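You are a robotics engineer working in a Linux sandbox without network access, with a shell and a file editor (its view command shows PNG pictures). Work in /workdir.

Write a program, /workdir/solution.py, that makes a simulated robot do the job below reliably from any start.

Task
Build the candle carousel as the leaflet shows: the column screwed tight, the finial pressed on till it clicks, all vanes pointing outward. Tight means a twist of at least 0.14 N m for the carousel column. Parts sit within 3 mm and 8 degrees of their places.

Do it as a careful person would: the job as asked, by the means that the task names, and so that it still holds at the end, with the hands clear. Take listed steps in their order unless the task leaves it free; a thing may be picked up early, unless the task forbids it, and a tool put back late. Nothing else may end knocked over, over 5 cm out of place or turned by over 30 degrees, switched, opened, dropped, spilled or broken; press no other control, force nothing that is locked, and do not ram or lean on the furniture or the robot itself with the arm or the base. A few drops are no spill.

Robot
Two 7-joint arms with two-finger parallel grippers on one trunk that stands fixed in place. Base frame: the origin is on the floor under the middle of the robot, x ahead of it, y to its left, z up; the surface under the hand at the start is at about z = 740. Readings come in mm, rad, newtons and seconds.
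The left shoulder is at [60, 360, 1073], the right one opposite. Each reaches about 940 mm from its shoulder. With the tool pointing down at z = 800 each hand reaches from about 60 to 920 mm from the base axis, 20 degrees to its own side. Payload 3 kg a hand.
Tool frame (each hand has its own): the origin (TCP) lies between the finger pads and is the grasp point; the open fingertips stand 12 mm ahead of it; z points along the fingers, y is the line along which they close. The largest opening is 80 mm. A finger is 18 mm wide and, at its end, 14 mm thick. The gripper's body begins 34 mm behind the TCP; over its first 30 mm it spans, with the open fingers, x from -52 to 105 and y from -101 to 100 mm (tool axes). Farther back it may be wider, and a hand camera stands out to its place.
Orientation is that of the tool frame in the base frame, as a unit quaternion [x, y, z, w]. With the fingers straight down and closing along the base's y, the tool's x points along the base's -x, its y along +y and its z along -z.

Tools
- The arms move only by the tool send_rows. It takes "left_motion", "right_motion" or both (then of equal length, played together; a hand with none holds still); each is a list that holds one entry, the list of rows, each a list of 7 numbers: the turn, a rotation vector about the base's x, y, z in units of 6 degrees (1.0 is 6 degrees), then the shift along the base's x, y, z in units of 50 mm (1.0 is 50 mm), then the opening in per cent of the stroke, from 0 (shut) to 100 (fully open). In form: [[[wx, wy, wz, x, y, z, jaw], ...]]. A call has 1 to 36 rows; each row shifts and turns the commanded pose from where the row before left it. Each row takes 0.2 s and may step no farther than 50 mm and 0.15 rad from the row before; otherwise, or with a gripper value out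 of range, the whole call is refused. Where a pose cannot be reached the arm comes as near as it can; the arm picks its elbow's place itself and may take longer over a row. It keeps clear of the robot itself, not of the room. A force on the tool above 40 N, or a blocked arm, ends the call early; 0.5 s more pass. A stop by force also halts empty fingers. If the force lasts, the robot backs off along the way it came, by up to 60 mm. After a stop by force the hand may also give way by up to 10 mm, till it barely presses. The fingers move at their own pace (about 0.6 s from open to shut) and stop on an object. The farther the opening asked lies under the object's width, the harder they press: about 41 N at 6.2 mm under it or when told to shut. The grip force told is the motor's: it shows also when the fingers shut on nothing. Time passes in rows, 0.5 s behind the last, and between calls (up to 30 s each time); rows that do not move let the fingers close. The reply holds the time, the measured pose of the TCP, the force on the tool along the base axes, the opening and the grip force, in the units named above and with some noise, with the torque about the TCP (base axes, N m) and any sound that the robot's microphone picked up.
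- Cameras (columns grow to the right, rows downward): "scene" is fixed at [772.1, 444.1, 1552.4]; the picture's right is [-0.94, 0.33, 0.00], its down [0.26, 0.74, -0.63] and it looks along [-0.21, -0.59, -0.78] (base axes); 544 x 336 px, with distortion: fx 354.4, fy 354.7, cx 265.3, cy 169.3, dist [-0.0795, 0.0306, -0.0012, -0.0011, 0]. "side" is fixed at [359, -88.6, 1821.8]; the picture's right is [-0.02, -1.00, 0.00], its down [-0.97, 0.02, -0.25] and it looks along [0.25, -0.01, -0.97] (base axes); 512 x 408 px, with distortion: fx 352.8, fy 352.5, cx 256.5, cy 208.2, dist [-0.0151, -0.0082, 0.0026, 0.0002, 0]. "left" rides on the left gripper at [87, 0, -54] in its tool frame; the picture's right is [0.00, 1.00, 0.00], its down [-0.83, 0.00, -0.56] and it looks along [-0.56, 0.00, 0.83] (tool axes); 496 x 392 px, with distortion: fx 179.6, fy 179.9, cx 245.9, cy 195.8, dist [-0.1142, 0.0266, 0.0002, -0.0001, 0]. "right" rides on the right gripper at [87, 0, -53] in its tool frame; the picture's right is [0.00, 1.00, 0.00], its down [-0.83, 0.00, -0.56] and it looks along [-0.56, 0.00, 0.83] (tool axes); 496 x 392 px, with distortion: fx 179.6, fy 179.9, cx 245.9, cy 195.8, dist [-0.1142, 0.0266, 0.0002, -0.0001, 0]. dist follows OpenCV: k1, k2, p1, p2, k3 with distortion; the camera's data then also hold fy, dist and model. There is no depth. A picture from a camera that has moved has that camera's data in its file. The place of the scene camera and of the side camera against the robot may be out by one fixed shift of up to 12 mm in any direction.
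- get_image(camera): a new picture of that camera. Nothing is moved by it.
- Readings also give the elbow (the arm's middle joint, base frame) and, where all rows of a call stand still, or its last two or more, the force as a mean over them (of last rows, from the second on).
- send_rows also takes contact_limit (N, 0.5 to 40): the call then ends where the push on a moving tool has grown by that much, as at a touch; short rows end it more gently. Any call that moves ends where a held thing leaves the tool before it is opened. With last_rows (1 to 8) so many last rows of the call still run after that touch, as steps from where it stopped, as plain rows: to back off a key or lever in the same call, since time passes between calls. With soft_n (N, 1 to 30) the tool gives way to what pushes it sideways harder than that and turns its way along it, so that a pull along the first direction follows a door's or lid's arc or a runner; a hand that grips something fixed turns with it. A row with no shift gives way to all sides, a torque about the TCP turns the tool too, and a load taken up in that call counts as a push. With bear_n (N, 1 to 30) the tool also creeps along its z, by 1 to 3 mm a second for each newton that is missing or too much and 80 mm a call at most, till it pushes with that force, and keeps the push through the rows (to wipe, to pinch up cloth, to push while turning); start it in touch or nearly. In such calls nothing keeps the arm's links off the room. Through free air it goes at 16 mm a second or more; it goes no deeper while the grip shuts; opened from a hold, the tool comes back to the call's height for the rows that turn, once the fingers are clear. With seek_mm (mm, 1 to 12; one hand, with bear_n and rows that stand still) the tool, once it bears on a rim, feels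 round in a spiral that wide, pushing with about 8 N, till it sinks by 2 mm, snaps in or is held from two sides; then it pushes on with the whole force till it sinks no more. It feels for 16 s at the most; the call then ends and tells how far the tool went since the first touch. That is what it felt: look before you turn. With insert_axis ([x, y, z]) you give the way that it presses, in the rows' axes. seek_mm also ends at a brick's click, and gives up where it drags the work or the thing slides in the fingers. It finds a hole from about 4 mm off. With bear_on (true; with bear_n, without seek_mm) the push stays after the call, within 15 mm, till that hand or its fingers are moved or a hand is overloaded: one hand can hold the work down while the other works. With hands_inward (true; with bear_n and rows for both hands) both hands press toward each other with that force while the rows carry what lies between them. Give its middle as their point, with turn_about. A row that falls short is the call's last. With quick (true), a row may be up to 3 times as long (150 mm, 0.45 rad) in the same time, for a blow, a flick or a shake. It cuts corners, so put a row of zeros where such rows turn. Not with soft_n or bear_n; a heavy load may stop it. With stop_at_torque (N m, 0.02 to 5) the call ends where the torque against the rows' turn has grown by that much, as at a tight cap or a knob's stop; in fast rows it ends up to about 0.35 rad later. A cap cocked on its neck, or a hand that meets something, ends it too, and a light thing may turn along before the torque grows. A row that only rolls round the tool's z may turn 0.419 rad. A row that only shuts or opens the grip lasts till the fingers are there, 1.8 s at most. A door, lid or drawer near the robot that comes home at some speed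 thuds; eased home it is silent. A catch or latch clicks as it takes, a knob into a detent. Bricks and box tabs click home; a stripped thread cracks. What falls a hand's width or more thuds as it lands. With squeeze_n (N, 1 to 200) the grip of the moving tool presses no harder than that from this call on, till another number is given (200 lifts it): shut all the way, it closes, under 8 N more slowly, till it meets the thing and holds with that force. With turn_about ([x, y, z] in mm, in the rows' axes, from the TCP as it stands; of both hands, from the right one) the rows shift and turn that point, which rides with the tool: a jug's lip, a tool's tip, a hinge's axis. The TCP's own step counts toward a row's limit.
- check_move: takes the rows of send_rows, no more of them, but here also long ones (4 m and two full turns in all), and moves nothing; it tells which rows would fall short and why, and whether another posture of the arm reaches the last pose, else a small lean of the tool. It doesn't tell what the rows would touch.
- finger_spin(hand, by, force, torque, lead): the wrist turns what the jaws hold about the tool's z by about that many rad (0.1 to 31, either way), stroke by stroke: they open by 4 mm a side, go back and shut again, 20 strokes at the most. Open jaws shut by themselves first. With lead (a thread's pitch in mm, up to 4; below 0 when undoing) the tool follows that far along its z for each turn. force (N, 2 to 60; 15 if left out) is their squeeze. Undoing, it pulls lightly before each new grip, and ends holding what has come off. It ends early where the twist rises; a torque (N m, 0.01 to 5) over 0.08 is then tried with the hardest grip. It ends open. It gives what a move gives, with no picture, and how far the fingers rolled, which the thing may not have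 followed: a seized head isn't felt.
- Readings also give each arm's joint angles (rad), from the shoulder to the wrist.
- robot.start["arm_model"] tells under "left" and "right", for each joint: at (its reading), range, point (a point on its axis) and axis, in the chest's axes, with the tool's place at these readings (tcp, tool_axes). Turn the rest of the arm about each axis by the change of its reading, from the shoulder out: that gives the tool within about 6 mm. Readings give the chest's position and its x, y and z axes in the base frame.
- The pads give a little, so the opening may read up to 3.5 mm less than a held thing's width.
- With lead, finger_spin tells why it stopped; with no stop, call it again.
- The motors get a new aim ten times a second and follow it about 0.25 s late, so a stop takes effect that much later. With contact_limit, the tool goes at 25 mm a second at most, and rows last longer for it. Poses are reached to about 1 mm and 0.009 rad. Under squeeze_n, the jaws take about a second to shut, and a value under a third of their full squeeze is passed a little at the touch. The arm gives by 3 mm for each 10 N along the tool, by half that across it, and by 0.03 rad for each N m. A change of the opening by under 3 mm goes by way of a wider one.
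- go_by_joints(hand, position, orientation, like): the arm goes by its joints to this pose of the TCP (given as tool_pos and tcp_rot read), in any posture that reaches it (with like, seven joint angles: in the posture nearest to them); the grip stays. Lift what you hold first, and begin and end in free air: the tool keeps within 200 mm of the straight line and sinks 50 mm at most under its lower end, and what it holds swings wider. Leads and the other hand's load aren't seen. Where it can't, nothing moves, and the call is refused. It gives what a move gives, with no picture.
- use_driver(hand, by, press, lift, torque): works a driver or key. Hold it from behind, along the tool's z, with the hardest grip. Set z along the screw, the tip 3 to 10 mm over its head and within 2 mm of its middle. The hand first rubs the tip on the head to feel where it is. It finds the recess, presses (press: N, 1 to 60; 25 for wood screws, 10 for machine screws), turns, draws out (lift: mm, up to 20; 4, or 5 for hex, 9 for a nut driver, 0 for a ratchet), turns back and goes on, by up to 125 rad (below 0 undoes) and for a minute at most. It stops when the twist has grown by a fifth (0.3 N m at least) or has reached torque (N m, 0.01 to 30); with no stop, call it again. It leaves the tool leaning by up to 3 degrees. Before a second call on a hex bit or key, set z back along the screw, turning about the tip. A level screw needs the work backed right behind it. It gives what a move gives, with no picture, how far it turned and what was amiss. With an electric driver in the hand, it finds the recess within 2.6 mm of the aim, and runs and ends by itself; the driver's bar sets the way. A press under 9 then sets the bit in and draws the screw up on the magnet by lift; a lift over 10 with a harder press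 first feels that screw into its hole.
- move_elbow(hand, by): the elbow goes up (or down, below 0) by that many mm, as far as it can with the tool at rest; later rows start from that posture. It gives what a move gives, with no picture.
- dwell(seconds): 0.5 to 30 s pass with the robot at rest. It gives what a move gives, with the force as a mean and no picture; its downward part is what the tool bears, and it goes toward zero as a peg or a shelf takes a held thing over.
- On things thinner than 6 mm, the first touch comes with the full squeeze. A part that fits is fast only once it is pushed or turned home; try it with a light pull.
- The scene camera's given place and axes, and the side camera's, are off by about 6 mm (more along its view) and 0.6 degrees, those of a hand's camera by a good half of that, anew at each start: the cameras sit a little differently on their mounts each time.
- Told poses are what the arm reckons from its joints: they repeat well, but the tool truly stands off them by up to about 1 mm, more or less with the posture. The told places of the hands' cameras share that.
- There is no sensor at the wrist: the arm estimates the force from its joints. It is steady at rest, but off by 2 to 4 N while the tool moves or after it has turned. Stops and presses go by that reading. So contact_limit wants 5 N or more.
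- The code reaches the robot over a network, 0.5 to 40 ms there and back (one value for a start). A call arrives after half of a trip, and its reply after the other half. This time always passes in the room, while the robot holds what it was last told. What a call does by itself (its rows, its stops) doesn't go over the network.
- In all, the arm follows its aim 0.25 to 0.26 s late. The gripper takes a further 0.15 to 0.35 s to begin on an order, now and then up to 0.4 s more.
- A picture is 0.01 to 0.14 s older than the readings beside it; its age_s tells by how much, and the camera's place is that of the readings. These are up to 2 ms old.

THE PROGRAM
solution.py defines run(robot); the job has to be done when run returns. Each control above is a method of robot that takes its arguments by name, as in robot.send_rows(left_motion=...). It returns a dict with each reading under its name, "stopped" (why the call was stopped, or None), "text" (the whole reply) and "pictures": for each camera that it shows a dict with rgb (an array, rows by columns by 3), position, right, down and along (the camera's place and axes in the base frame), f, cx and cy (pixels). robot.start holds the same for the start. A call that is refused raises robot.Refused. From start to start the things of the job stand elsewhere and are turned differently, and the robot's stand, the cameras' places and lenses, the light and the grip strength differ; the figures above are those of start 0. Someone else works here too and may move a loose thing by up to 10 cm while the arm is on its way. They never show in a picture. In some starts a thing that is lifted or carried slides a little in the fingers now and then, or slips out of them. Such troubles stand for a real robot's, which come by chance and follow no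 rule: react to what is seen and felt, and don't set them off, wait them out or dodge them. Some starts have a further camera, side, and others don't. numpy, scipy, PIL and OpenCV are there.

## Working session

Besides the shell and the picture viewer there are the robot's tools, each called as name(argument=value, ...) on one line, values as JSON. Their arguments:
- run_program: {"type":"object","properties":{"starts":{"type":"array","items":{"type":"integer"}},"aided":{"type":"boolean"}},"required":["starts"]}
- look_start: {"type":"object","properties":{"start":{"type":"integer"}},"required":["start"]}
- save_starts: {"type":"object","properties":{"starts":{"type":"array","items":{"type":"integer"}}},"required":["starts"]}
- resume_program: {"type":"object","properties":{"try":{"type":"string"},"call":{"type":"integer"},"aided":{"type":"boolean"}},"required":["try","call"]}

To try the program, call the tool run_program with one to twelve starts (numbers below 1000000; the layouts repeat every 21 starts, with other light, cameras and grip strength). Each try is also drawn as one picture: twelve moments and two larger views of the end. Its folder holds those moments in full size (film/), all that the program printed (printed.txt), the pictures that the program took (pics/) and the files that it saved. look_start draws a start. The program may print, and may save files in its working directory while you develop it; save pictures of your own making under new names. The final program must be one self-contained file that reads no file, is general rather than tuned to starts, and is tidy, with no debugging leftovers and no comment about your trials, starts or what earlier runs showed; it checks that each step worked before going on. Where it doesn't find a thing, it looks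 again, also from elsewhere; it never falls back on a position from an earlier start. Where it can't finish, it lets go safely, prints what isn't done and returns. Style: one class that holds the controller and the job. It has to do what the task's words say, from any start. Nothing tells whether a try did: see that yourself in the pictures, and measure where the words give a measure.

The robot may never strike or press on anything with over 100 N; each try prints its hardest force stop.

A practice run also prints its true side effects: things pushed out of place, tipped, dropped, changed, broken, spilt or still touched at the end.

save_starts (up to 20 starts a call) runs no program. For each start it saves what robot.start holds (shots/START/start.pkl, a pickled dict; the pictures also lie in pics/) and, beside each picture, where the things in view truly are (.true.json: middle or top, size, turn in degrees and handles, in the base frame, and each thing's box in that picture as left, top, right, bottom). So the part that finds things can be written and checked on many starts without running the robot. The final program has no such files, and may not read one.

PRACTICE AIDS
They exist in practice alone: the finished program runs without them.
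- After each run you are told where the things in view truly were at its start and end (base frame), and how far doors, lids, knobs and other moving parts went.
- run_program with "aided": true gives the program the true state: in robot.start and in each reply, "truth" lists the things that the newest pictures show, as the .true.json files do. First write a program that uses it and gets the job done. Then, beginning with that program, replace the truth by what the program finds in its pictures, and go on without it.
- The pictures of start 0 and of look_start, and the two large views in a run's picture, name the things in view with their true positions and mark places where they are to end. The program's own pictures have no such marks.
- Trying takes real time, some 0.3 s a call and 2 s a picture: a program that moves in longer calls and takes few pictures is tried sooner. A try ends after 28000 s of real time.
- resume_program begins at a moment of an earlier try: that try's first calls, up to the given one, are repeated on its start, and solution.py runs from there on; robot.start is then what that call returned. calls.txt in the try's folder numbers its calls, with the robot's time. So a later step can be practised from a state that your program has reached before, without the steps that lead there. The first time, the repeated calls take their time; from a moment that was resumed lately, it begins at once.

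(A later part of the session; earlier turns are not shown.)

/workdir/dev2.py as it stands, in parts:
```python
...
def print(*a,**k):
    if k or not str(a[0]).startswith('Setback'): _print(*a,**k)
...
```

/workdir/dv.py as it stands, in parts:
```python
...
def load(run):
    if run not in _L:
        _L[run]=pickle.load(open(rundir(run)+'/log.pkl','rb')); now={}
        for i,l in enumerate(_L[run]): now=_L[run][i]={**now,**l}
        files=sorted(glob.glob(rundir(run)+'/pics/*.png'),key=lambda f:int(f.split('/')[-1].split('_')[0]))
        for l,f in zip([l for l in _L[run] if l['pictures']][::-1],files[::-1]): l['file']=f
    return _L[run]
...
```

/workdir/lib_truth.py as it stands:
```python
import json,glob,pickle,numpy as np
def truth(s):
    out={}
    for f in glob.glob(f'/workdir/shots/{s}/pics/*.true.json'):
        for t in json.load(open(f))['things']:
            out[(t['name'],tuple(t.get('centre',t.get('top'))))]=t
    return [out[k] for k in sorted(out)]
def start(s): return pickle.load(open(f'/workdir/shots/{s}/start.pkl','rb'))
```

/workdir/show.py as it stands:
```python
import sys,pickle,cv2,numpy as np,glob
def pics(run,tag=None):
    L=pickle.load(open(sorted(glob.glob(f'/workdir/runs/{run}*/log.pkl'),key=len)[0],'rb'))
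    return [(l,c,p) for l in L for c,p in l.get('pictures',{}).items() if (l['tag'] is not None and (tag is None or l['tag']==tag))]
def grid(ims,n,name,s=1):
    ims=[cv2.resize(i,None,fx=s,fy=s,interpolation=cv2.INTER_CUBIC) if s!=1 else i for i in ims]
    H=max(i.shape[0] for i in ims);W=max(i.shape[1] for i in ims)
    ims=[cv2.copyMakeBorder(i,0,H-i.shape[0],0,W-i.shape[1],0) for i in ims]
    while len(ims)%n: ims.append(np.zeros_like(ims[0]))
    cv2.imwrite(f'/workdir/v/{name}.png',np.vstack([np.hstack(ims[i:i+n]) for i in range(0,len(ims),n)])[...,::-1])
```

```bash
cd /workdir && sed -n 1660,2052p solution.py
```

```text
        option = self.choose(taker, self.grasp_options(thing, [option.taking.grasp]), around)
        if not option:
            raise RuntimeError(f"the {thing.kind.name} has turned away from the {taker} hand")
        self.take(taker, thing, option)
        self.let_go(giver, 7, back=75)

    # --------------------------------------------------------------------- job

    def list_places(self):
        """The leaflet's steps: which kind of part goes where on which other."""
        def add(kind, on, offset):
            self.places.append(Record(kind=kind, on=on, offset=offset, thing=None))
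            return self.places[-1]

        for holder in [add(HOLDER, self.base, recess) for recess in RECESSES]:
            add(TEALIGHT, holder, shift(0, 0, 2))
        column = add(COLUMN, self.base, shift(0, 0, BASE_TOP))
        hub = add(HUB, column, shift(0, 0, 117) @ turn(Z * deg(30)))
        add(FINIAL, hub, shift(0, 0, 36))
        for slot in SLOTS:
            add(VANE, hub, slot)

    def seat(self, place):
        return place.on.thing.pose @ place.offset

    def next_place(self):
        """The next empty place; for a vane the slot that points most to the left of the right arm's way."""
        empty = [place for place in self.places if not place.thing]
        if empty and empty[0].kind is VANE:
            way = bearing(heading(self.base.thing.pose[:3, 3] - self.shoulder("right")) + deg(120))
            return max(empty, key=lambda place: self.seat(place)[:3, 0] @ way)
        return empty[0] if empty else None

    def seating(self, hand, place, hold, width):
        """The best way for a hand with this hold on a part to bring it to its place, or None."""
        options, kind = [], place.kind
        for yaw in np.linspace(0, 2 * np.pi, kind.fold or 18, endpoint=False):
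            tool = self.seat(place) @ shift(0, 0, SEATS[kind.name].stop + 2) @ turn(Z * yaw) @ hold
            options.append(Record(yaw=yaw, tool=tool, hover=shift(0, 0, 50) @ tool, opening=width + 10, cost=0))
        beside = self.riders(place.on.thing) if kind is VANE else []
        return self.choose(hand, options, self.obstacles(hand, *beside, *self.loose(kind), alone=True))

    def passes(self, hand, kind, hold, role):
        """The roles by which the hands must take a part over in turn before it can be mounted."""
        if kind is VANE and hand == "right":
            return [] if stands_in_hand(hold) else ["blade", "top"]
        return [] if role == "top" else ["top"]

    def plan_pick(self, hand, thing, place, points):
        """The best grasp of a part from which the hands can go on to mount it, or None."""
        costs = {}

        def further(option):
            grasp = option.grasp
            if grasp.family not in costs:
                roles = self.passes(hand, thing.kind, grasp.pose, grasp.role)
                if roles:
                    takings = fitting(thing.kind, grasp.pose, grasp.width, roles[0], 3.5)
                    costs[grasp.family] = len(roles) / 2 if takings else None
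                elif thing.kind is VANE:
                    costs[grasp.family] = 0
                else:
                    seating = self.seating(hand, place, grasp.pose, grasp.width)
                    costs[grasp.family] = seating and seating.total
            return costs[grasp.family]

        grasps = thing.kind.grasps
        if thing.kind is VANE:
            grasps = [grasp for grasp in grasps if (grasp.role == "blade") == (hand == "left")]
        if thing.kind is COLUMN:
            grasps = [grasp for grasp in grasps if grasp.role != "top" or grasp.cost == 0]
        return self.choose(hand, self.grasp_options(thing, grasps), points, further)

    def make_room(self):
        """Set aside the vanes that the finished carousel would shut in."""
        finished = apply(self.base.thing.pose, FINISHED.skin)
        gone = self.loose(HOLDER, TEALIGHT, COLUMN, HUB, FINIAL)
        for thing in self.supply(VANE):
            points = np.vstack([self.obstacles("right", *gone, alone=True), finished])
            near = norm(thing.pose[:2, 3] - self.base.thing.pose[:2, 3]) < 330
            if near and not self.plan_pick("right", thing, None, points):
                self.set_aside(thing)

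    def fetch(self, parts, place):
        """Get one of the parts into a hand so that it can go to its place; returns that hand."""
        for thing in parts:
            plans = [(hand, plan) for hand in HANDS
                     if (plan := self.plan_pick(hand, thing, place, self.obstacles(hand, alone=True)))]
            if plans:
                break
            if self.on_carousel(thing) and self.set_aside(thing):
                raise RuntimeError(f"a {place.kind.name} had to be taken off the carousel first")
        else:
            if any(map(self.set_aside, parts)):
                raise RuntimeError(f"a {place.kind.name} had to be laid elsewhere first")
            for thing in parts:
                thing.score = 0.0
            raise RuntimeError(f"no hand gets at a {place.kind.name}")
        hand, plan = min(plans, key=lambda pair: pair[1].total)
        self.pick(hand, thing, plan)
        for role in self.passes(hand, thing.kind, thing.hold, plan.grasp.role):
            self.pass_on(hand, role)
            hand = OTHER[hand]
        self.park(OTHER[hand])
        return hand

    def is_seated(self, thing, place, high=5):
        """Whether a part is in its place and at most so high, as nearly as pictures tell; the hub may have turned."""
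        local = inverse(place.on.thing.pose) @ thing.pose
        if thing.kind is VANE:
            local = turn(Z * (heading(place.offset[:3, 3]) - heading(local[:3, 3]))) @ local
        off, level = inverse(place.offset) @ local, np.cos(deg(14))
        high += SEATS["column"].stop * (thing.kind is COLUMN)
        straight = off[2, 2] > level and (thing.kind is not VANE or off[0, 0] > level)
        return straight and norm(off[:2, 3]) < 6 and -6 < off[2, 3] < high

    def entered(self, thing):
        """The empty place that a loose part has fallen into, or None; a holder's is too shallow to tell."""
        empty = [place for place in self.places if place.kind is thing.kind and not place.thing and place.on.thing]
        if empty and thing.kind is not HOLDER:
            place = min(empty, key=lambda place: norm(self.seat(place)[:3, 3] - thing.pose[:3, 3]))
            if self.is_seated(thing, place, high=14 if thing.kind is VANE or thing.kind is FINIAL else 6):
                return place
        return None

    def on_carousel(self, thing):
        """Whether a loose part lies on the base or on what it bears."""
        points = apply(inverse(self.base.thing.pose) @ thing.pose, thing.kind.skin)
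        return np.any((norm(points[:, :2]) < 88) & (points[:, 2] > BASE_TOP - 6))

    def sight(self, hand, place):
        """From above a place, measure how the part is held and where the thing stands that is to bear it."""
        thing, parent = self.held[hand], place.on.thing
        aside = 0 if thing.kind is VANE else -30
        views = self.glance(hand, (aside, 35, 0), (aside, -35, 0))
        self.check_hold(hand)
        if thing.kind is VANE and not stands_in_hand(thing.hold):
            raise RuntimeError("the vane has slid too far in the fingers")
        if thing.kind is VANE:
            self.orient(parent, views, most=18)
        self.locate(parent, views, ROCKING if parent.kind is HUB or parent.kind is COLUMN else RESTING)

    def insert(self, hand, place):
        """Lower the held part into its place; after a miss, feel beside it, and now and then measure anew."""
        thing, seat = self.held[hand], SEATS[place.kind.name]
        option = self.seating(hand, place, thing.hold, thing.grasp.width)
        if not option:
            raise RuntimeError(f"the {thing.kind.name} can't be brought to its place")
        self.travel(hand, option.hover, option.joints)
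        axes = frame(np.zeros(3), Z, option.tool[:3, 1])[:3, :2]

        def goal(height, probe=(0, 0)):
            return shift(axes @ probe) @ self.seat(place) @ shift(0, 0, height) @ turn(Z * option.yaw) @ thing.hold

        def height():
            return apply(inverse(self.seat(place)), thing.pose[:3, 3])[2]

        def enters(probe):
            for force in (seat.force, seat.force + 5):
                self.line(hand, goal(seat.stop - 1 - force / 3, probe), 12, contact_limit=force)
                self.check_hold(hand)
                if thing.kind is FINIAL and self.clicked:
                    return True
                if thing.kind is not FINIAL and not seat.stop + 3 < height() < seat.entry - 4.5:
                    break
            return height() < seat.inside

        def check_clear(below):
            if height() > below:
                place.on.thing.score = 0.0
                raise RuntimeError(f"the {thing.kind.name} meets something above its place")

        misses = []
        for _ in range(3):
            self.sight(hand, place)
            self.line(hand, goal(50))
            for force in (8, 13):
                if not self.line(hand, goal(seat.entry + 14), 60, contact_limit=force):
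                    break
            check_clear(seat.entry + 18)
            clear, misses = seat.entry + 4, misses[3:]
            for _ in range(5):
                probe = likeliest(misses)
                self.settle(hand, goal(clear, probe), 25)
                if enters(probe):
                    return
                check_clear(seat.entry + 6)
                misses.append(difference(goal(height()), self.pose(hand))[0] @ axes)
                clear = max(seat.entry + 4, height() + 5)
                self.line(hand, shift(0, 0, clear + 1 - height()) @ self.pose(hand), 25)
                self.check_hold(hand)
            self.line(hand, goal(50), 60)
        raise RuntimeError(f"the {thing.kind.name} doesn't go into its place")

    def roll(self, hand, angle, step, **options):
        count = int(np.ceil(abs(angle) / step))
        return count > 0 and self.rows(hand, [(self.aim[hand][:3, 2] * angle / count, np.zeros(3))] * count, **options)

    def screw(self, hand, place, free):
        """Turn the gripped column down until it is tight; for the first free rad it surely runs freely.

        The hand presses so that the base stays. When the column is home, the twist grows until the fingers slip and
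        sink on it or the base turns along; either takes well over the twist that is asked for.
        """
        base, (low, high) = self.base.thing, self.model[hand]["range"][6]
        sense = np.sign(self.forward(hand, self.joints(hand))[2][6] @ self.aim[hand][:3, 2])

        def room(way):
            joint = self.joints(hand)[6]
            return max(0.0, (high - joint if way * sense > 0 else joint - low) - 0.5)

        def press(depth):
            self.line(hand, shift(0, 0, self.pose(hand)[2, 3] - self.aim[hand][2, 3] - depth) @ self.aim[hand], 20)

        stalls, axis = 0, self.aim[hand][:3, 3]
        for _ in range(20):
            self.grip(hand, 0, squeeze=30)
            press(3.5 if free > 4 else 6)
            if free > 0.4:
                start = room(1)
                self.roll(hand, min(start, free), 0.25, stop_at_torque=0.4)
                free -= start - room(1)
            else:
                level, yaw = self.pose(hand)[2, 3], heading(base.pose[:3, 0])
                sunk = dragged = False
                while room(1) > 0.3 and not (sunk or dragged):
                    self.roll(hand, 0.3, 0.15)
                    level -= 0.3 * PITCH
                    self.orient(base, [self.look(hand)], most=24)
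                    sunk, dragged = level - self.pose(hand)[2, 3] > 2, wrap(yaw - heading(base.pose[:3, 0])) > deg(7)
                stalls = stalls + sunk + 2 * dragged
            press(0)
            self.tight = stalls > 1
            if self.tight:
                return
            self.grip(hand, 40)
            self.roll(hand, -min(room(-1), 5.0), 0.41)
            self.glimpse(base, [self.look(hand)], RESTING)
            middle = apply(self.seat(place), (112 + max(0, free + 5) * PITCH) * Z)
            strayed = (middle - axis) * [1, 1, 0]
            middle -= unit(strayed) * min(norm(strayed), 2.5)
            self.settle(hand, shift(middle - self.aim[hand][:3, 3]) @ self.aim[hand], 20)
        raise RuntimeError("the column doesn't get tight")

    def regrip(self, thing):
        """Grip a part that stands in its place, in order to drive it home; returns the hand."""
        grasps = [grasp for grasp in thing.kind.grasps
                  if grasp.role == "top" and (grasp.cost == 0 or thing.kind is VANE)]
        for hand in self.hands_near(thing):
            option = self.choose(hand, self.grasp_options(thing, grasps), self.obstacles(hand, alone=True))
            if option:
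                self.park(OTHER[hand])
                self.take(hand, thing, option)
                self.held[hand] = None
                return hand
        raise RuntimeError(f"no hand gets at the {thing.kind.name}")

    def index_hub(self, hand, place):
        """By the vane just put in, turn the hub to the leaflet's angle and on by a slot, within the arm's reach."""
        hub, more = place.on.thing, self.next_place()

        def turned(angle):
            return shift(hub.pose[:3, 3]) @ turn(Z * angle) @ shift(-hub.pose[:3, 3])

        self.line(hand, shift(0, 0, self.pose(hand)[2, 3] + 1 - self.aim[hand][2, 3]) @ self.aim[hand], 20)
        start = self.aim[hand]
        angle = wrap(heading(self.base.thing.pose[:3, 0]) + deg(30) - heading(hub.pose[:3, 0]), deg(60))
        angle -= deg(60) if more else 0
        while angle < 0 and self.solve(hand, turned(angle) @ start, self.joints(hand)) is None:
            angle += deg(5 if more else 60)
        poses = [turned(part) @ start for part in np.linspace(0, angle, 3 + int(abs(angle) / 0.1))]
        self.rows(hand, [difference(*pair)[::-1] for pair in zip(poses, poses[1:])])
        self.shove(hub, turned(difference(start, self.aim[hand])[1][2]) @ hub.pose)
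        self.grip(hand, self.opening(hand) + 4)
        self.call("dwell", seconds=2)

    def confirm(self, hand, place):
        """Let go of a part and see that it sits in its place."""
        self.let_go(hand, 2 if place.kind is VANE else 5)
        thing, parent, views = place.thing, place.on.thing, self.glance(hand, (-25, 35, 0))
        if place.kind is VANE:
            self.orient(parent, views)
        elif place.kind is not FINIAL:
            self.glimpse(self.base.thing, views, RESTING)
            self.reseat()
        seated = self.sits(place, views, LEVEL if place.kind is COLUMN else ROCKING)
        if seated and place.kind is COLUMN and thing.pose[2, 3] - self.seat(place)[2, 3] > 4:
            self.tight = False
        self.reseat()
        if not seated:
            thing.score = 0.0
            raise RuntimeError(f"the {thing.kind.name} isn't seen in its place")

    def press_home(self, thing, place):
        """Grip a part that stands in its place, but isn't home, and press it down."""
        hand = self.regrip(thing)
        self.line(hand, shift(0, 0, -15) @ self.aim[hand], 12, contact_limit=SEATS[place.kind.name].force + 7)
        self.occupy(place, thing)
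        self.confirm(hand, place)

    def adopt(self, thing, place):
        """Go on with a part that has fallen into its place."""
        if thing.kind is VANE and not self.is_seated(thing, place, high=6):
            self.press_home(thing, place)
        else:
            self.occupy(place, thing)
            self.find_carousel()

    def mount(self, place):
        """Put a part in this place, or go on with one that has got into a place already."""
        if place.kind is HUB and not self.tight:
            hand = self.regrip(place.on.thing)
            self.screw(hand, place.on, free=0)
            return self.confirm(hand, place.on)
        if place.kind is VANE and not self.clicked and self.presses < 3:
            self.presses += 1
            top = next(place for place in self.places if place.kind is FINIAL)
            return self.press_home(top.thing, top)
        parts = self.supply(place.kind)
        for thing in parts:
            if entered := self.entered(thing):
                return self.adopt(thing, entered)
        hand = self.fetch(parts, place)
        self.insert(hand, place)
        self.occupy(place, self.held[hand])
        self.held[hand] = None
        if place.kind is COLUMN:
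            self.screw(hand, place, free=18)
        if place.kind is VANE:
            self.index_hub(hand, place)
        return self.confirm(hand, place)

    def occupy(self, place, thing):
        place.thing, thing.tumbled, thing.score = thing, False, 1.0
        thing.pose = self.seat(place) @ DROOP if thing.kind is VANE else self.seat(place)

    def recover(self):
        """Free both hands after a setback."""
        for hand in HANDS:
            if not self.held[hand] and self.busy[hand]:
                self.let_go(hand, 4)
        for hand in HANDS:
            if self.held[hand]:
                self.line(hand, shift(0, 0, 15) @ self.aim[hand], 40)
                self.put_down(hand)

    def work(self):
        """Go on with the job from whatever state it is in."""
        self.recover()
        if not self.base.thing or self.streak % 4 == 3:
            self.survey(twist=0.1 * self.streak)
        if any(part.score < PLAUSIBLE for part in [self.base.thing] + self.riders(self.base.thing)):
            self.find_carousel()
        if not any(place.thing for place in self.places) and self.streak < 6:
            self.make_room()
        while place := self.next_place():
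            self.mount(place)
            self.streak = 0
        if not self.audit():
            raise RuntimeError("not all parts are seen in their places")

    def build(self):
        for hand in HANDS:
            self.calibrate(hand, self.develop(hand, self.robot.start["pictures"][hand]))
        self.list_places()
        checked = any(self.attempt(self.work) for _ in range(SETBACKS))
        self.withdraw()
        undone = [place.kind.name for place in self.places if not place.thing]
        undone += ["tightening the column"] * (not self.tight) + ["the finial's click"] * (not self.clicked)
        undone += ["the last look at the carousel"] * (not checked)
        print("Not done: " + ", ".join(undone) + "." if undone else "The carousel is built.")

    def attempt(self, step, *arguments):
        """Take a step; whatever goes wrong in it, say so and return False, so that the hands can still be freed."""
        try:
            step(*arguments)
        except Exception as setback:
            print(f"Setback: {setback}.")
            self.streak += 1
            return False
        return True

    def withdraw(self):
        """Leave both hands empty and clear of the work, as far as that can be."""
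        self.attempt(self.recover)
        for hand in HANDS:
            if self.held[hand]:
                self.attempt(self.lower, hand)
            self.attempt(self.park, hand)


def run(robot):
    Carousel(robot).build()
```

```bash
cd /workdir && sed -n 1,52p solution.py; sed -n 495,672p solution.py
```

```text
"""Build the candle carousel: holders, tealights, column, hub, finial, six vanes.

Lengths are in mm and angles in rad. A pose is a 4 x 4 matrix in the base frame.
"""
import bisect
import itertools
from types import SimpleNamespace as Record

import cv2
import numpy as np
from scipy.optimize import least_squares
from scipy.sparse.csgraph import dijkstra
from scipy.spatial import ConvexHull, KDTree
from scipy.spatial.transform import Rotation

X, Y, Z = np.eye(3)
HANDS = ("left", "right")
deg = np.radians
inverse = np.linalg.inv


TABLE = 740.0
STILL = (np.zeros(3), np.zeros(3))
STRAIGHTEST_ELBOW = 0.6
REACH = 717.0
OTHER = {"left": "right", "right": "left"}
COMPASS = np.float32([np.cos(np.arange(10) * np.pi / 5), np.sin(np.arange(10) * np.pi / 5)])
ALL_ROUND = deg(np.arange(0, 360, 30))
PLAUSIBLE, SURE = 0.5, 0.7
GAMMA = 2.2

# How far a fit may move a pose: along x, y, z and about them.
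FREE = [10, 10, 10, 0.3, 0.3, 0.3]
RESTING = [10, 10, 0.1, 0.002, 0.002, 0.3]
ROCKING = [10, 10, 0.15, 0.02, 0.02, 0.3]
HELD_DOWN = [1, 1, 0.3, 0.02, 0.02, 0.03]
LEVEL = [10, 10, 5, 0.002, 0.002, 0.3]

# Views of the table: hand, the camera's x and y, and the way that it looks.
STATIONS = [("left", 450, 130, 0), ("left", 600, 420, -60), ("right", 450, -620, 0), ("right", 450, -370, 0),
            ("right", 450, -120, 0), ("right", 680, -60, -60), ("right", 700, -560, 45)]
PARKING = {"left": (400, 500, 1080), "right": (400, -580, 1080)}

# Heights above a part's seat: where it first can touch, below which it is in, and where the hand stops; and the push.
SEATS = {"holder": Record(entry=4, inside=2.2, stop=0, force=6),
         "tealight": Record(entry=11, inside=8.5, stop=3, force=6),
         "column": Record(entry=12, inside=8.5, stop=5.5, force=6),
         "hub": Record(entry=24, inside=12, stop=0, force=6),
         "finial": Record(entry=8, inside=2.5, stop=0, force=18),
         "vane": Record(entry=12, inside=7, stop=-1.5, force=6)}
PITCH = 1.5 / (2 * np.pi)
SETBACKS = 40


class Carousel:
    """The controller of both arms and the job that they do.

    A step that goes wrong raises RuntimeError; the job then frees the hands, looks again and goes on.
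    """

    def __init__(self, robot):
        self.robot = robot
        self.now = robot.start
        self.model = robot.start["arm_model"]
        self.aim = {hand: self.pose(hand) for hand in HANDS}
        self.jaw = {hand: 80.0 for hand in HANDS}
        self.camera = {hand: CAMERA_MOUNT for hand in HANDS}
        self.held = {hand: None for hand in HANDS}
        self.busy = {hand: False for hand in HANDS}
        self.random = np.random.default_rng(0)
        self.things = []
        self.places = []
        self.fumbles = []
        self.clutter = np.zeros((0, 3))
        self.table = np.zeros((0, 3))
        self.base = Record(kind=BASE, thing=None, on=None)
        self.tight = False
        self.clicked = False
        self.presses = 0
        self.streak = 0

    # ---------------------------------------------------------------- readings

    def pose(self, hand):
        pose = shift(self.now[hand + "_tool_pos"])
        pose[:3, :3] = Rotation.from_quat(self.now[hand + "_tcp_rot"]).as_matrix()
        return pose

    def joints(self, hand):
        return np.array(self.now[hand + "_joint angles"])

    def opening(self, hand):
        return self.now[hand + "_opening"]

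    def call(self, control, **arguments):
        reply = getattr(self.robot, control)(**arguments)
        self.now = {**self.now, **reply}
        self.clicked |= "snap" in str(reply.get("heard"))
        for hand, thing in self.held.items():
            if thing:
                thing.pose = self.pose(hand) @ inverse(thing.hold)
        return reply

    def move(self, control, hand, reached, /, **arguments):
        """Make a call that moves a hand; returns whether it ended at the touch or twist that was asked for."""
        reply = self.call(control, **arguments)
        stopped = reply["stopped"]
        self.aim[hand] = self.pose(hand) if stopped or "out of reach" in reply["text"] else reached
        if stopped and "left the tool" in stopped:
            if self.held[hand]:
                raise RuntimeError(f"the {self.lose(hand).kind.name} slipped out")
            if control == "send_rows":
                return False
        if stopped and "asked" not in stopped:
            raise RuntimeError(f"the {hand} hand was stopped: {stopped}")
        return bool(stopped)

    # -------------------------------------------------------------- kinematics

    def forward(self, hand, joints):
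        """The tool pose, and a point on each joint's axis with that axis."""
        model = self.model[hand]
        pose = shift(self.now["chest position"])
        points, axes = np.empty((7, 3)), np.empty((7, 3))
        for i, (point, axis, at) in enumerate(zip(model["point"], model["axis"], model["at"])):
            points[i], axes[i] = apply(pose, point), pose[:3, :3] @ axis
            step = turn(np.multiply(axis, joints[i] - at))
            step[:3, 3] = point - step[:3, :3] @ point
            pose = pose @ step
        tool = shift(model["tcp"])
        tool[:3, :3] = np.transpose(model["tool_axes"])
        return pose @ tool, points, axes

    def shoulder(self, hand):
        return np.add(self.now["chest position"], self.model[hand]["point"][0])

    def overreach(self, hand, *tools):
        """By how much the farthest of some tool poses is too far for the arm; the wrist circles the tool's axis."""
        shoulders = [apply(inverse(tool), self.shoulder(hand)) for tool in tools]
        return max(np.hypot(np.hypot(x, y) - 88, z + 207) for x, y, z in shoulders) - REACH

    def solve(self, hand, goal, seed, relax=False):
        """Joint angles near the seed that reach the goal, or None. With relax they shun their limits."""
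        low, high = np.transpose(self.model[hand]["range"]) + [[0.1], [-0.1]]
        low[3] = STRAIGHTEST_ELBOW
        joints = np.clip(seed, low, high)
        for step in range(40):
            pose, points, axes = self.forward(hand, joints)
            move, rotation = difference(pose, goal)
            error = np.r_[move / 400, rotation]
            easing = relax and step < 15
            if norm(error) < 1e-3 and not easing:
                return joints
            jacobian = np.c_[np.cross(axes, pose[:3, 3] - points) / 400, axes].T
            pseudo = jacobian.T @ np.linalg.inv(jacobian @ jacobian.T + 1e-3 * np.eye(6))
            change = pseudo @ error
            if easing:
                push = np.maximum(0, low + 0.4 - joints) - np.maximum(0, joints - high + 0.4)
                wish = push - 0.3 * joints * [0, 0, 1, 0, 0.3, 0, 0]
                change += wish - pseudo @ jacobian @ wish
            joints = np.clip(joints + change * min(1, 0.5 / np.abs(change).max()), low, high)
        return None

    def strain(self, hand, joints):
        """How awkward a posture is, and how far from the present one."""
        low, high = np.transpose(self.model[hand]["range"])
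        low[3], low[5] = STRAIGHTEST_ELBOW - 0.25, 0.0
        cramp = np.maximum(0, 0.5 - np.minimum(joints - low, high - joints))
        sweep = np.abs(joints - self.joints(hand)).max()
        return 3 * cramp.sum() + 0.5 * abs(joints[2]) + 0.1 * abs(joints[4]) + 0.1 * sweep

    def postures(self, hand, goal):
        """Joint angles that reach the goal, the most comfortable first."""
        offset = apply(goal, -200 * Z) - self.shoulder(hand)
        swing = heading(offset) * self.model[hand]["axis"][0][2]
        found = [self.solve(hand, goal, np.array([swing, 0.1, 0, 2.0, 0, 1.1, wrist]), relax=True)
                 for wrist in (-2.4, 0.8)]
        return sorted((joints for joints in found if joints is not None), key=lambda joints: self.strain(hand, joints))

    # ------------------------------------------------------------------ motion

    def rows(self, hand, rows, **options):
        """Play rows of (rotation vector, shift) at the hand's present jaw order."""
        motion = [[*map(float, np.r_[rotation / deg(6), move / 50]), self.jaw[hand] / 0.8] for rotation, move in rows]
        reached = self.aim[hand].copy()
        for rotation, move in rows:
            reached[:3, :3] = turn(rotation)[:3, :3] @ reached[:3, :3]
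            reached[:3, 3] += move
        return self.move("send_rows", hand, reached, **{hand + "_motion": [motion]}, **options)

    def line(self, hand, goal, speed=150, **options):
        """Move in a straight line; returns whether a touch ended the move."""
        move, rotation = difference(self.aim[hand], goal)
        count = int(max(1, np.ceil(norm(move) / (speed * 0.2)), np.ceil(norm(rotation) / 0.1)))
        return any(self.rows(hand, [(rotation / count, move / count)] * min(36, count - first), **options)
                   for first in range(0, count, 36))

    def settle(self, hand, goal, speed=60):
        """Move in a straight line, and then take out what the arm stays off its goal."""
        self.line(hand, goal, speed)
        for _ in range(6):
            move, rotation = difference(self.pose(hand), goal)
            if norm(move[:2]) < 0.5 or norm(move) > 3:
                break
            self.rows(hand, [(0.7 * rotation, 0.7 * move)])
            self.aim[hand] = goal

    def grip(self, hand, opening, squeeze=200):
        self.jaw[hand] = float(opening)
        self.rows(hand, [STILL] * 3, squeeze_n=squeeze)

    def swing(self, hand, goal, joints):
        """Go by the joints, in halves where the way is long, bent or refused; False if even a short way is refused."""
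        line = np.linspace(self.aim[hand][:3, 3], goal[:3, 3], 30)
        postures = np.linspace(self.joints(hand), joints, 9)
        poses = [self.forward(hand, posture)[0] for posture in postures]
        sweep = np.abs(postures[-1] - postures[0]).max()
        direct = all(norm(line - pose[:3, 3]).min() < 150 and pose[2, 3] > line[:, 2].min() - 35 for pose in poses)
        if sweep < 2.8 and direct:
            try:
                self.move("go_by_joints", hand, goal, position=goal[:3, 3].tolist(), like=joints.tolist(),
                          orientation=Rotation.from_matrix(goal[:3, :3]).as_quat().tolist(), hand=hand)
                return True
            except self.robot.Refused:
                if sweep < 0.3:
                    return False
        return self.swing(hand, poses[4], postures[4]) and self.swing(hand, goal, joints)

    # ------------------------------------------------------------------ vision
```

```bash
cd /workdir && cat dev2.py | head -120; ls runs/031_start92 | head; sed -n 355,385p runs/031_start92/calls.txt | cut -c1-200
```

```text
import pickle, time, traceback, io, base64, zlib
np.set_printoptions(precision=1, suppress=True, linewidth=200)
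KINDS = {k.name: k for k in (BASE, HOLDER, TEALIGHT, COLUMN, HUB, FINIAL, VANE, RACK, LEAFLET)}
NAMES={'base':'carousel base','holder':'tealight holder','tealight':'tall tealight','hub':'vane hub','column':'carousel column','finial':'red finial','vane':'blue vane'}
CENTRE={'base':(0,0,18),'holder':(0,0,6.5),'tealight':(0,0,9.5),'hub':(0,0,22),'column':(0,0,70.5),'finial':(0,0,18.5),'vane':(30.5,0,20)}
class _P(pickle.Pickler):
    def persistent_id(s, o): return o.name if isinstance(o, Record) and hasattr(o, 'solids') and hasattr(o, 'name') else None
class _U(pickle.Unpickler):
    def persistent_load(s, n): return KINDS[n]
def dumps(o): b = io.BytesIO(); _P(b).dump(o); return b.getvalue()
def loads(b): return _U(io.BytesIO(b)).load()
STATE = ('aim','jaw','camera','held','things','places','clutter','table','base','tight','model','busy','streak','clicked','presses','fumbles')
RESUME = None
class Dev(Carousel):
    def __init__(s, robot):
        s.log=[]; s.n=0; s.depth=0; s.out=open('trace.txt','w'); s.t0=time.time(); s.snaps={}; s.stack=[]
        if RESUME:
            s.n, blob = RESUME; st = loads(zlib.decompress(base64.b64decode(blob))); robot.start['arm_model'] = st['model']
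        super().__init__(robot)
        if RESUME: vars(s).update(st)
    def say(s,*a): print('%4d %4.0f '%(s.n,s.now['clock'])+' '*s.depth+' '.join(map(str,a)),file=s.out,flush=True)
    def twist(s,hand): return s.now[hand + '_wrist_torque'] @ s.pose(hand)[:3, 2]
    def snap(s): return dumps({k:getattr(s,k) for k in STATE if hasattr(s,k)})
    def call(s, control, **a):
        try: r=super().call(control, **a); s.n+=1
        except s.robot.Refused as e:
            s.say('REFUSED',str(e)[:80],*([s.joints(a['hand']),np.array(a['like'])] if 'like' in a else [])); raise
        pics={c:{**p,'rgb':None} for c,p in r['pictures'].items()} if control=='get_image' else {}
        s.log.append({**{k:v for k,v in r.items() if k!='text'},'n':s.n,'tag':'/'.join(s.stack) if pics else None,'control':control,'args':a,'pictures':pics,
                      'state':dumps({k:getattr(s,k) for k in STATE if k not in('clutter','table','model') and hasattr(s,k)}) if pics else None})
        if r['stopped'] or r.get('heard'):
            h=a.get('hand') or ('left' if 'left_motion' in a else 'right')
            s.say('!',control,(r['stopped'] or '')[:90],r.get('heard') or '',s.pose(h)[:3,3],'F',r[h+'_ft_force'])
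        return r
    def terr(s,t):
        C=[x for x in s.now.get('truth',[]) if x['name']==NAMES.get(t.kind.name)]
        if not C: return ''
        p=apply(t.pose,CENTRE[t.kind.name]); x=min(C,key=lambda x:norm(p-x['centre']))
        return 'err %s tilt %.0f/%s'%(p-x['centre'],np.degrees(np.arccos(np.clip(t.pose[2,2],-1,1))),x.get('tilt'))
    def glimpse(s,t,views,slack):
        b=apply(t.pose,t.kind.middle); r=super().glimpse(t,views,slack)
        s.say('locate' if r else 'MISSED',t.kind.name,len(views),'%.2f/%.2f'%(s.judge(t,views).score,s.judge(t,views[-1:]).score),'moved',apply(t.pose,t.kind.middle)-b,s.terr(t)); return r
    def roll(s,h,angle,*a,**k):
        z=s.pose(h)[2,3]; r=super().roll(h,angle,*a,**k)
        if angle>0: s.say('rolled %.1f z %.1f %+.1f'%(angle,s.pose(h)[2,3],s.pose(h)[2,3]-z),'F',s.now[h+'_ft_force'][2],'tz %.2f'%s.twist(h),[(x['centre'][2],x['yaw']) for x in s.now.get('truth',[]) if 'carousel' in x['name']])
        return r
    def look(s,h): s.last=super().look(h); return s.last
    def check_hold(s,h):
        t=s.held[h]
        try: super().check_hold(h)
        finally:
            view=s.last
            o=inverse(t.grasp.pose)@t.hold
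            s.say('hold',h,'%.2f'%s.judge(t,[view]).score,'op',s.opening(h),'off',o[:3,3],np.degrees(difference(np.eye(4),o)[1]),s.terr(t))
    def calibrate(s,*a):
        if not RESUME: super().calibrate(*a)
    def list_places(s):
        if not RESUME: super().list_places()
    def make_room(s):
        if not RESUME: super().make_room()
    def save(s): pickle.dump(s.log,open('log.pkl','wb')); pickle.dump(s.snaps,open('snaps.pkl','wb'))
def _brief(x):
    if isinstance(x,str): return x
    if isinstance(x,Record) and hasattr(x,'grasp') and hasattr(x,'tool'): return '%s%s'%(getattr(x.grasp,'family',None) and x.grasp.family[:4] or (x.grasp.pose[:3,3].round(),round(x.grasp.width),round(x.opening)),'%.1f'%x.total)
    if isinstance(x,Record) and hasattr(x,'kind'): return x.kind.name+(str(apply(x.pose,x.kind.middle).round().astype(int)) if hasattr(x,'pose') else '')
    return ''
def _trace(name):
    inner=getattr(Dev,name)
    def f(s,*a,**k):
        if name=='mount': s.snaps[s.n]=s.snap(); s.save()
        s.say(name,*map(_brief,a)); s.depth+=1; s.stack.append(name)
        try:
            if name=='mount' and STOP(s,a[0]): raise KeyboardInterrupt
            r=inner(s,*a,**k)
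            if name=='survey': s.say(*['%s %.2f%s'%(_brief(t),t.score,'T'*getattr(t,'tumbled',0)) for t in s.things if t.score<.7 or t.kind is VANE])
            if name=='search': s.say('->',_brief(a[0]),r and len(r),'T'*a[0].tumbled,'%.2f'%a[0].score,s.terr(a[0]))
            return r
        except RuntimeError as e:
            if not hasattr(e,'told'): e.told=1; s.say('SETBACK',e)
            raise
        finally: s.depth-=1; s.stack.pop()
    setattr(Dev,name,f)
for _n in 'survey make_room mount search find_carousel take put_down set_aside pass_on insert screw regrip index_hub confirm audit'.split(): _trace(_n)
_settle=Dev.settle
def _s(s,h,goal,*a):
    _settle(s,h,goal,*a); s.say('settled',difference(s.pose(h),goal)[0])
Dev.settle=_s
_line=Dev.line
def _l(s,h,goal,*a,**k):
    r=_line(s,h,goal,*a,**k)
    if 'contact_limit' in k and s.stack[-1:]==['insert'] and a and a[0]<20: s.say('pressed',r,'short',difference(goal,s.pose(h))[0],'z %.1f'%s.held[h].pose[2,3],'F',s.now[h+'_ft_force'])
    return r
Dev.line=_l
def STOP(s,place): return False
_print=print
def print(*a,**k):
    if k or not str(a[0]).startswith('Setback'): _print(*a,**k)
def run(robot):
    s=Dev(robot)
    try: s.build()
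    except KeyboardInterrupt: print('stopped as planned')
    except Exception: print(traceback.format_exc()[-1200:])
    s.say('end, wall %.0f'%(time.time()-s.t0)); s.snaps[s.n]=s.snap(); s.save()
calls.txt
film
film.png
log.pkl
pics
printed.txt
snaps.pkl
solution.py
trace.txt
355 482.7 s get_image
356 484.3 s send_rows
357 484.3 s get_image
358 485.8 s send_rows
359 485.8 s get_image
360 487.3 s send_rows
361 487.3 s get_image
362 488.9 s send_rows
363 488.9 s get_image
364 490.4 s send_rows
365 490.5 s get_image
366 492.1 s send_rows
367 492.1 s get_image
368 493.6 s send_rows
369 493.6 s get_image
370 495.1 s send_rows
371 495.1 s get_image
372 496.8 s send_rows
373 496.8 s get_image
374 498.4 s send_rows
375 498.4 s get_image
376 500.0 s send_rows
377 500.0 s get_image
378 501.6 s send_rows
379 501.6 s get_image
380 503.0 s send_rows
381 504.5 s send_rows
382 507.4 s send_rows
383 507.4 s get_image
384 508.3 s send_rows
385 510.2 s send_rows
```

```bash
cd /workdir && cat dv.py; cat mk.py; cat build.sh; ls src; ls runs | tail -30
```

```text
"""dev viewer: state-restoring access to logged pictures"""
import sys,importlib
exec(open('/workdir/core.py').read()+open('/workdir/dev2.py').read().split('class Dev')[0])
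import glob
from show import grid
from lib_truth import truth,start
np.set_printoptions(precision=2, suppress=True, linewidth=170)
def rundir(run): return sorted(glob.glob(f'/workdir/runs/{run}*/log.pkl'),key=len)[0][:-8]
_L={}
def load(run):
    if run not in _L:
        _L[run]=pickle.load(open(rundir(run)+'/log.pkl','rb')); now={}
        for i,l in enumerate(_L[run]): now=_L[run][i]={**now,**l}
        files=sorted(glob.glob(rundir(run)+'/pics/*.png'),key=lambda f:int(f.split('/')[-1].split('_')[0]))
        for l,f in zip([l for l in _L[run] if l['pictures']][::-1],files[::-1]): l['file']=f
    return _L[run]
def at(run,n):
    """controller with the state at picture call n (or the last picture before)"""
    L=load(run); S=pickle.load(open(rundir(run)+'/snaps.pkl','rb'))
    k=max([k for k in S if k<=n] or [min(S)]); st=loads(S[k])
    l=[l for l in L if l['n']<=n and l['state']]; now=[l for l in L if l['n']<=n][-1]
    c=Carousel(Record(start={**now,'arm_model':st['model']},Refused=KeyError)); vars(c).update(st)
    if l and l[-1]['n']>k: vars(c).update(loads(l[-1]['state']))
    return c
def view(c,run,n):
    l=[l for l in load(run) if l['n']==n][0]; now=c.now; c.now={**now,**l}; (h,p),=l['pictures'].items(); p={**p,'rgb':cv2.imread(l['file'])[...,::-1]}; v=c.develop(h,p); v.log=l; c.now=now; return v
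def pictures(run,a=0,b=9999): return [(l['n'],l['tag']) for l in load(run) if l['pictures'] and a<=l['n']<=b]
def draw(c,v,things,box=None,s=1,pad=15,marks=True):
    E=[c.edges(t,v) for t in things]; uv=np.vstack([e.pixels for e in E]+[np.zeros((0,2))]); ol=np.concatenate([e.outline for e in E]+[np.zeros(0,bool)])
    if box is None: box=[0,0,496,392]
    elif isinstance(box,int):
        m=np.clip(project(v,apply(things[0].pose,things[0].kind.middle)),box,[496-box,392-box]).astype(int); box=[*(m-box),*(m+box)]
    im=cv2.resize(np.uint8(v.rgb*255)[box[1]:box[3],box[0]:box[2]],None,fx=s,fy=s,interpolation=cv2.INTER_CUBIC)
    if marks:
      for p,o in zip((uv-box[:2]+.5)*s-.5,ol): cv2.circle(im,tuple(np.round(p*16).astype(int).tolist()),9 if s<2 else 13,(0,255,0) if o else (255,0,255),-1,cv2.LINE_AA,4)
    return im
def near(c,kind,p): return min([t for t in c.things if t.kind is kind],key=lambda t:norm(t.pose[:2,3]-p[:2]))
def err(t,T):
    p=apply(t.pose,CENTRE[t.kind.name]); C=[x for x in T if x['name']==NAMES.get(t.kind.name)]
    if not C: return p,None
    x=min(C,key=lambda x:norm(p-x['centre'])); return p-x['centre'],x
"""mk.py [-r RUN CALL] [-s 'stop expr'] [-n setbacks] [extra.py]: dev build"""
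import sys,os,pickle,glob,base64,zlib
os.system('cd /workdir; cat src/[0-8]*.py > core.py')
a=sys.argv[1:]; out=open('/workdir/core.py').read()+open('/workdir/dev2.py').read()
while a:
    x=a.pop(0)
    if x=='-r':
        run,n=a.pop(0),int(a.pop(0)); S=pickle.load(open(sorted(glob.glob(f'/workdir/runs/{run}*/snaps.pkl'),key=len)[0],'rb'))
        out+='RESUME=(%d,%r)\n'%(n,base64.b64encode(zlib.compress(S[n])))
    elif x=='-s': out+='def STOP(s,place): return %s\n'%a.pop(0)
    elif x=='-n': out+='SETBACKS=%s\n'%a.pop(0)
    else: out+=open(x).read()
open('/workdir/solution.py','w').write(out); compile(out,'s','exec')
import subprocess; subprocess.run(['python3','-c','import solution'],cwd='/workdir',check=True); print('imports ok')
#!/bin/bash
cd /workdir; cat src/[0-8]*.py > core.py
if [ -n "$1" ]; then cat core.py dev.py "$@" > solution.py; else cat core.py src/9*.py > solution.py; fi
python3 -m py_compile solution.py
00_head.py
02_const.py
05_math.py
06_shapes.py
07_optics.py
10_motion.py
20_vision.py
30_plan.py
40_find.py
50_handle.py
60_job.py
90_run.py
029_start57
029_start58
029_start59
029_start60
029_start67
029_start69
029_start71
030_start71
031_start25
031_start46
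031_start50
031_start60
031_start67
031_start71
031_start81
031_start88
031_start92
031_start96
032_start100
032_start101
032_start102
032_start103
032_start104
032_start105
032_start106
032_start107
032_start108
032_start109
032_start110
032_start111
```

```bash
cd /workdir && cat > tq.py <<'E'
from dv import *
run=sys.argv[1]; a,b=int(sys.argv[2]),int(sys.argv[3])
for l in load(run):
    if a<=l['n']<=b and l['control']!='get_image':
        h='left' if 'left_motion' in l['args'] else 'right'
        print(l['n'],h[0],np.array(l[h+'_tool_pos']),'F',np.array(l[h+'_ft_force']),'T',np.array(l[h+'_wrist_torque']),'op',l[h+'_opening'],'q',np.array(l[h+'_joint angles']))
E
python3 tq.py 031_start92 344 416
```

```text
344 r [773.4 -50.7 876.5] F [ 0.6 -0.1 -0.2] T [0.07 0.07 0.03] op 40.0 q [ 0.1   1.03  0.52  1.09 -0.5   1.11 -3.06]
345 r [774.1 -51.6 877.7] F [-1.1 -0.4 -0.4] T [ 0.1  -0.08  0.06] op 40.0 q [ 0.1   1.03  0.53  1.09 -0.5   1.11 -3.06]
346 r [774.7 -52.8 876.6] F [ 0.7 -2.4 -0.2] T [ 0.04  0.07 -0.04] op 27.0 q [ 0.09  1.03  0.53  1.09 -0.5   1.11 -3.06]
347 r [774.8 -52.8 876.6] F [-3.2 -4.3  9. ] T [0.06 0.13 0.01] op 27.0 q [ 0.09  1.03  0.53  1.09 -0.5   1.11 -3.06]
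348 r [774.7 -52.8 876.4] F [ 0.1 -2.7  8.6] T [-0.21  0.03 -0.01] op 27.0 q [ 0.12  1.01  0.48  1.11 -0.46  1.08 -2.77]
350 r [774.8 -52.7 876.2] F [-4.6 -5.   7.7] T [-0.12 -0.04  0.14] op 27.0 q [ 0.15  1.    0.43  1.1  -0.41  1.08 -2.49]
352 r [774.6 -52.6 876.3] F [ 0.2 -2.3  6. ] T [-0.23  0.06  0.06] op 27.0 q [ 0.17  0.99  0.39  1.11 -0.37  1.06 -2.21]
354 r [774.6 -52.5 876.2] F [ 1.7 -3.6  6.9] T [-0.13  0.21  0.1 ] op 27.0 q [ 0.2   0.98  0.34  1.1  -0.33  1.07 -1.93]
356 r [774.6 -52.5 876.1] F [-0.9 -2.7  6.8] T [-0.05  0.03  0.21] op 27.0 q [ 0.23  0.98  0.29  1.1  -0.28  1.06 -1.65]
358 r [774.6 -52.4 876. ] F [ 1.2 -1.7  8.1] T [-0.06  0.13  0.2 ] op 27.0 q [ 0.26  0.97  0.24  1.11 -0.23  1.05 -1.36]
360 r [774.6 -52.4 875.9] F [ 2.8 -3.5  7.6] T [0.21 0.15 0.4 ] op 27.0 q [ 0.29  0.96  0.2   1.11 -0.19  1.04 -1.08]
362 r [774.7 -52.3 875.8] F [-1.1 -2.5  6.9] T [ 0.05 -0.04  0.52] op 27.0 q [ 0.32  0.96  0.15  1.11 -0.14  1.04 -0.8 ]
364 r [775.  -52.3 875.6] F [ 0.9 -2.5  5.3] T [0.06 0.05 0.81] op 27.0 q [ 0.35  0.95  0.1   1.12 -0.1   1.03 -0.52]
366 r [775.2 -52.3 875.4] F [-0.4 -1.6  7. ] T [-0.12  0.03  0.97] op 27.0 q [ 0.38  0.95  0.05  1.11 -0.05  1.04 -0.24]
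368 r [775.1 -52.3 875.2] F [0.6 0.  6.3] T [-0.43 -0.09  1.11] op 27.0 q [ 0.41  0.95 -0.    1.11 -0.01  1.04  0.04]
370 r [775.  -52.4 875.1] F [-0.1  2.1  6. ] T [-0.55 -0.14  1.35] op 27.0 q [ 0.44  0.95 -0.05  1.11  0.04  1.04  0.33]
372 r [774.9 -52.4 874.8] F [1.9 2.  5.5] T [-0.67 -0.01  1.49] op 27.0 q [ 0.47  0.96 -0.1   1.1   0.08  1.04  0.6 ]
374 r [774.9 -52.5 874.6] F [-0.1  2.8  6.2] T [-0.56 -0.11  1.68] op 27.0 q [ 0.5   0.96 -0.14  1.1   0.13  1.05  0.88]
376 r [774.8 -52.5 874.5] F [0.2 4.8 5.2] T [-0.62  0.    2.  ] op 27.0 q [ 0.53  0.97 -0.19  1.1   0.17  1.06  1.17]
378 r [774.8 -52.5 874.4] F [0.9 2.3 6.3] T [-0.47  0.28  2.15] op 27.0 q [ 0.55  0.97 -0.24  1.1   0.22  1.06  1.44]
380 r [774.7 -52.2 874.5] F [0.3 2.2 0.1] T [-0.33  0.02  2.17] op 27.0 q [ 0.55  0.97 -0.23  1.1   0.22  1.06  1.44]
381 r [773.5 -51.8 874.4] F [-1.   5.1 -0.4] T [-0.41 -0.02  2.19] op 40.0 q [ 0.55  0.97 -0.24  1.11  0.22  1.06  1.44]
382 r [773.3 -50.8 874.7] F [ 0.8  0.1 -0.8] T [-0.09  0.16 -0.03] op 40.0 q [ 0.1   1.02  0.52  1.1  -0.48  1.09 -2.86]
384 r [774.  -51.8 877.1] F [-0.1 -0.7 -0.2] T [ 0.08 -0.01 -0.01] op 40.0 q [ 0.1   1.02  0.51  1.1  -0.48  1.1  -2.86]
385 r [774.  -52.6 877.2] F [ 0.1 -3.1 -0.8] T [ 0.16 -0.12 -0.04] op 26.7 q [ 0.1   1.02  0.51  1.1  -0.48  1.1  -2.85]
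386 r [774.1 -52.5 877.1] F [-3.4 -4.9  7.9] T [-0.03  0.06 -0.11] op 26.7 q [ 0.1   1.02  0.51  1.1  -0.48  1.09 -2.85]
387 r [774.1 -52.4 877. ] F [-1.1 -3.4  9.7] T [-0.47  0.27 -0.05] op 26.7 q [ 0.13  1.01  0.46  1.1  -0.45  1.08 -2.57]
389 r [774.  -52.3 876.7] F [-1.2 -4.1  7.5] T [-0.12  0.08  0.1 ] op 26.7 q [ 0.15  0.99  0.42  1.11 -0.4   1.07 -2.29]
391 r [774.2 -52.1 876.5] F [-3.1 -5.4  8.2] T [-0.19 -0.07 -0.04] op 26.7 q [ 0.18  0.99  0.37  1.1  -0.36  1.07 -2.  ]
393 r [774.3 -52.1 876.3] F [-3.  -1.5  7.5] T [-0.14  0.    0.06] op 26.7 q [ 0.21  0.98  0.33  1.11 -0.31  1.06 -1.73]
395 r [774.2 -51.8 875.6] F [-1.7 -1.4  7.2] T [-0.24  0.18  0.32] op 26.4 q [ 0.24  0.98  0.28  1.1  -0.26  1.06 -1.44]
397 r [774.  -51.6 875.2] F [1.1 0.4 6.1] T [-0.06  0.    0.72] op 26.7 q [ 0.27  0.97  0.23  1.11 -0.22  1.05 -1.17]
399 r [774.5 -51.5 874.4] F [1.4 0.8 3.4] T [ 0.   -0.11  0.7 ] op 26.7 q [ 0.29  0.96  0.18  1.11 -0.17  1.04 -0.88]
401 r [774.3 -51.8 874.4] F [1.5 0.3 0. ] T [-0.04 -0.27  0.49] op 26.7 q [ 0.29  0.96  0.18  1.11 -0.17  1.04 -0.88]
402 r [774.3 -51.8 874.5] F [-2.   0.4 -0.2] T [ 0.01 -0.23  0.53] op 39.7 q [ 0.29  0.96  0.18  1.11 -0.17  1.04 -0.88]
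403 r [774.2 -52.5 874. ] F [ 0.7 -0.9  0.4] T [0.09 0.16 0.02] op 39.7 q [ 0.08  1.03  0.54  1.11 -0.51  1.09 -3.02]
405 r [773.5 -51.6 877.6] F [ 0.9 -0.8 -0.6] T [ 0.07  0.19 -0.02] op 39.7 q [ 0.08  1.02  0.54  1.11 -0.51  1.09 -3.01]
406 r [773.9 -52.9 876.9] F [ 0.8 -3.  -0.7] T [ 0.02 -0.01  0.04] op 27.0 q [ 0.09  1.03  0.54  1.1  -0.51  1.1  -3.01]
407 r [774.4 -53.3 876.5] F [-3.5 -6.8  8.7] T [0.04 0.09 0.05] op 27.0 q [ 0.08  1.03  0.54  1.1  -0.51  1.1  -3.01]
408 r [775.6 -53.1 875.7] F [ 0.  -5.7  5.7] T [ 0.15 -0.24  0.2 ] op 26.4 q [ 0.11  1.01  0.49  1.11 -0.47  1.08 -2.73]
410 r [774.5 -52.7 874.5] F [-1.  -4.8  3.8] T [-0.05 -0.02  0.29] op 27.0 q [ 0.13  1.    0.45  1.11 -0.42  1.06 -2.45]
412 r [773.5 -52.  874. ] F [-0.5 -3.9  3.4] T [-0.1   0.08  0.09] op 26.4 q [ 0.16  0.99  0.4   1.12 -0.38  1.06 -2.17]
414 r [773.5 -52.1 874. ] F [ 0.9 -2.8 -0.2] T [-0.09  0.08  0.13] op 26.4 q [ 0.16  0.99  0.4   1.12 -0.38  1.06 -2.17]
415 r [773.4 -51.7 874.1] F [1.7 0.3 0.3] T [-0.04  0.32  0.05] op 38.4 q [ 0.16  0.99  0.4   1.12 -0.38  1.06 -2.16]
416 r [771.6 -52.7 928.7] F [ 2.3 -1.6  1.3] T [0.15 0.14 0.02] op 38.4 q [ 0.15  0.91  0.41  1.12 -0.36  1.14 -2.17]
```

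```bash
cd /workdir; ls -d runs/008* runs/009* runs/01[01]*; grep -h -i -E "spin|twist|rolled" runs/008*/printed.txt runs/009*/printed.txt | cut -c1-420 | head -20; cat x_drop.py | head -30
```

```text
runs/008_start0
runs/008_start21
runs/009_start21
runs/010_start21
runs/011_start21
spin tcp [ 587.  -151.2  873.9] F [-1.6  0.7  1.3] tq [-0.04, -0.25, -0.14] op 41.6 ['fingers rolled: 12.008', 'strokes: 5']
spin tcp [ 587.6 -154.8  871.7] F [ 6.6 -1.4 -0.4] tq [0.04, 0.27, -0.04] op 41.6 ['fingers rolled: 12.008', 'strokes: 5']
spin tcp [ 587.7 -155.8  871.3] F [-5.3 -0.2  1.2] tq [0.09, -0.48, -0.15] op 41.6 ['fingers rolled: 3.211', 'strokes: 4', 'stopped: the twist at the wrist rose to the torque asked for']
DROPS={'finial':70}
def _places(s):
    Carousel.list_places(s); s.places[:]=[p for p in s.places if p.kind.name not in ('holder','tealight')]; s.pending=dict(DROPS)
Dev.list_places=_places
Dev.audit=lambda s: True
Dev.make_room=lambda s: None
_ins=Dev.insert
def _insert(s,hand,place):
    t=s.held[hand]
    if t.kind.name in s.pending:
        tilt=s.pending.pop(t.kind.name); opts=[]
        for (c,spot),yaw,less,up in itertools.product(s.free_spots(),deg(np.arange(0,360,30)),(0,10,20),(0,40)):
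            tool=fingers_down(spot+(t.hold[2,3]*np.cos(deg(tilt))+60+up)*Z,yaw,deg(less-tilt))
            opts.append(Record(tool=tool,hover=tool,opening=80,cost=c+s.random.normal()+less/3+up/20))
        o=s.choose(hand,opts,s.obstacles(hand)); s.travel(hand,o.tool,o.joints)
        s.lose(hand); s.grip(hand,80); s.say('DROPPED'); raise RuntimeError('injected drop')
    return _ins(s,hand,place)
Dev.insert=_insert
def STOP(s,place): return place.kind is VANE and s.clicked
```

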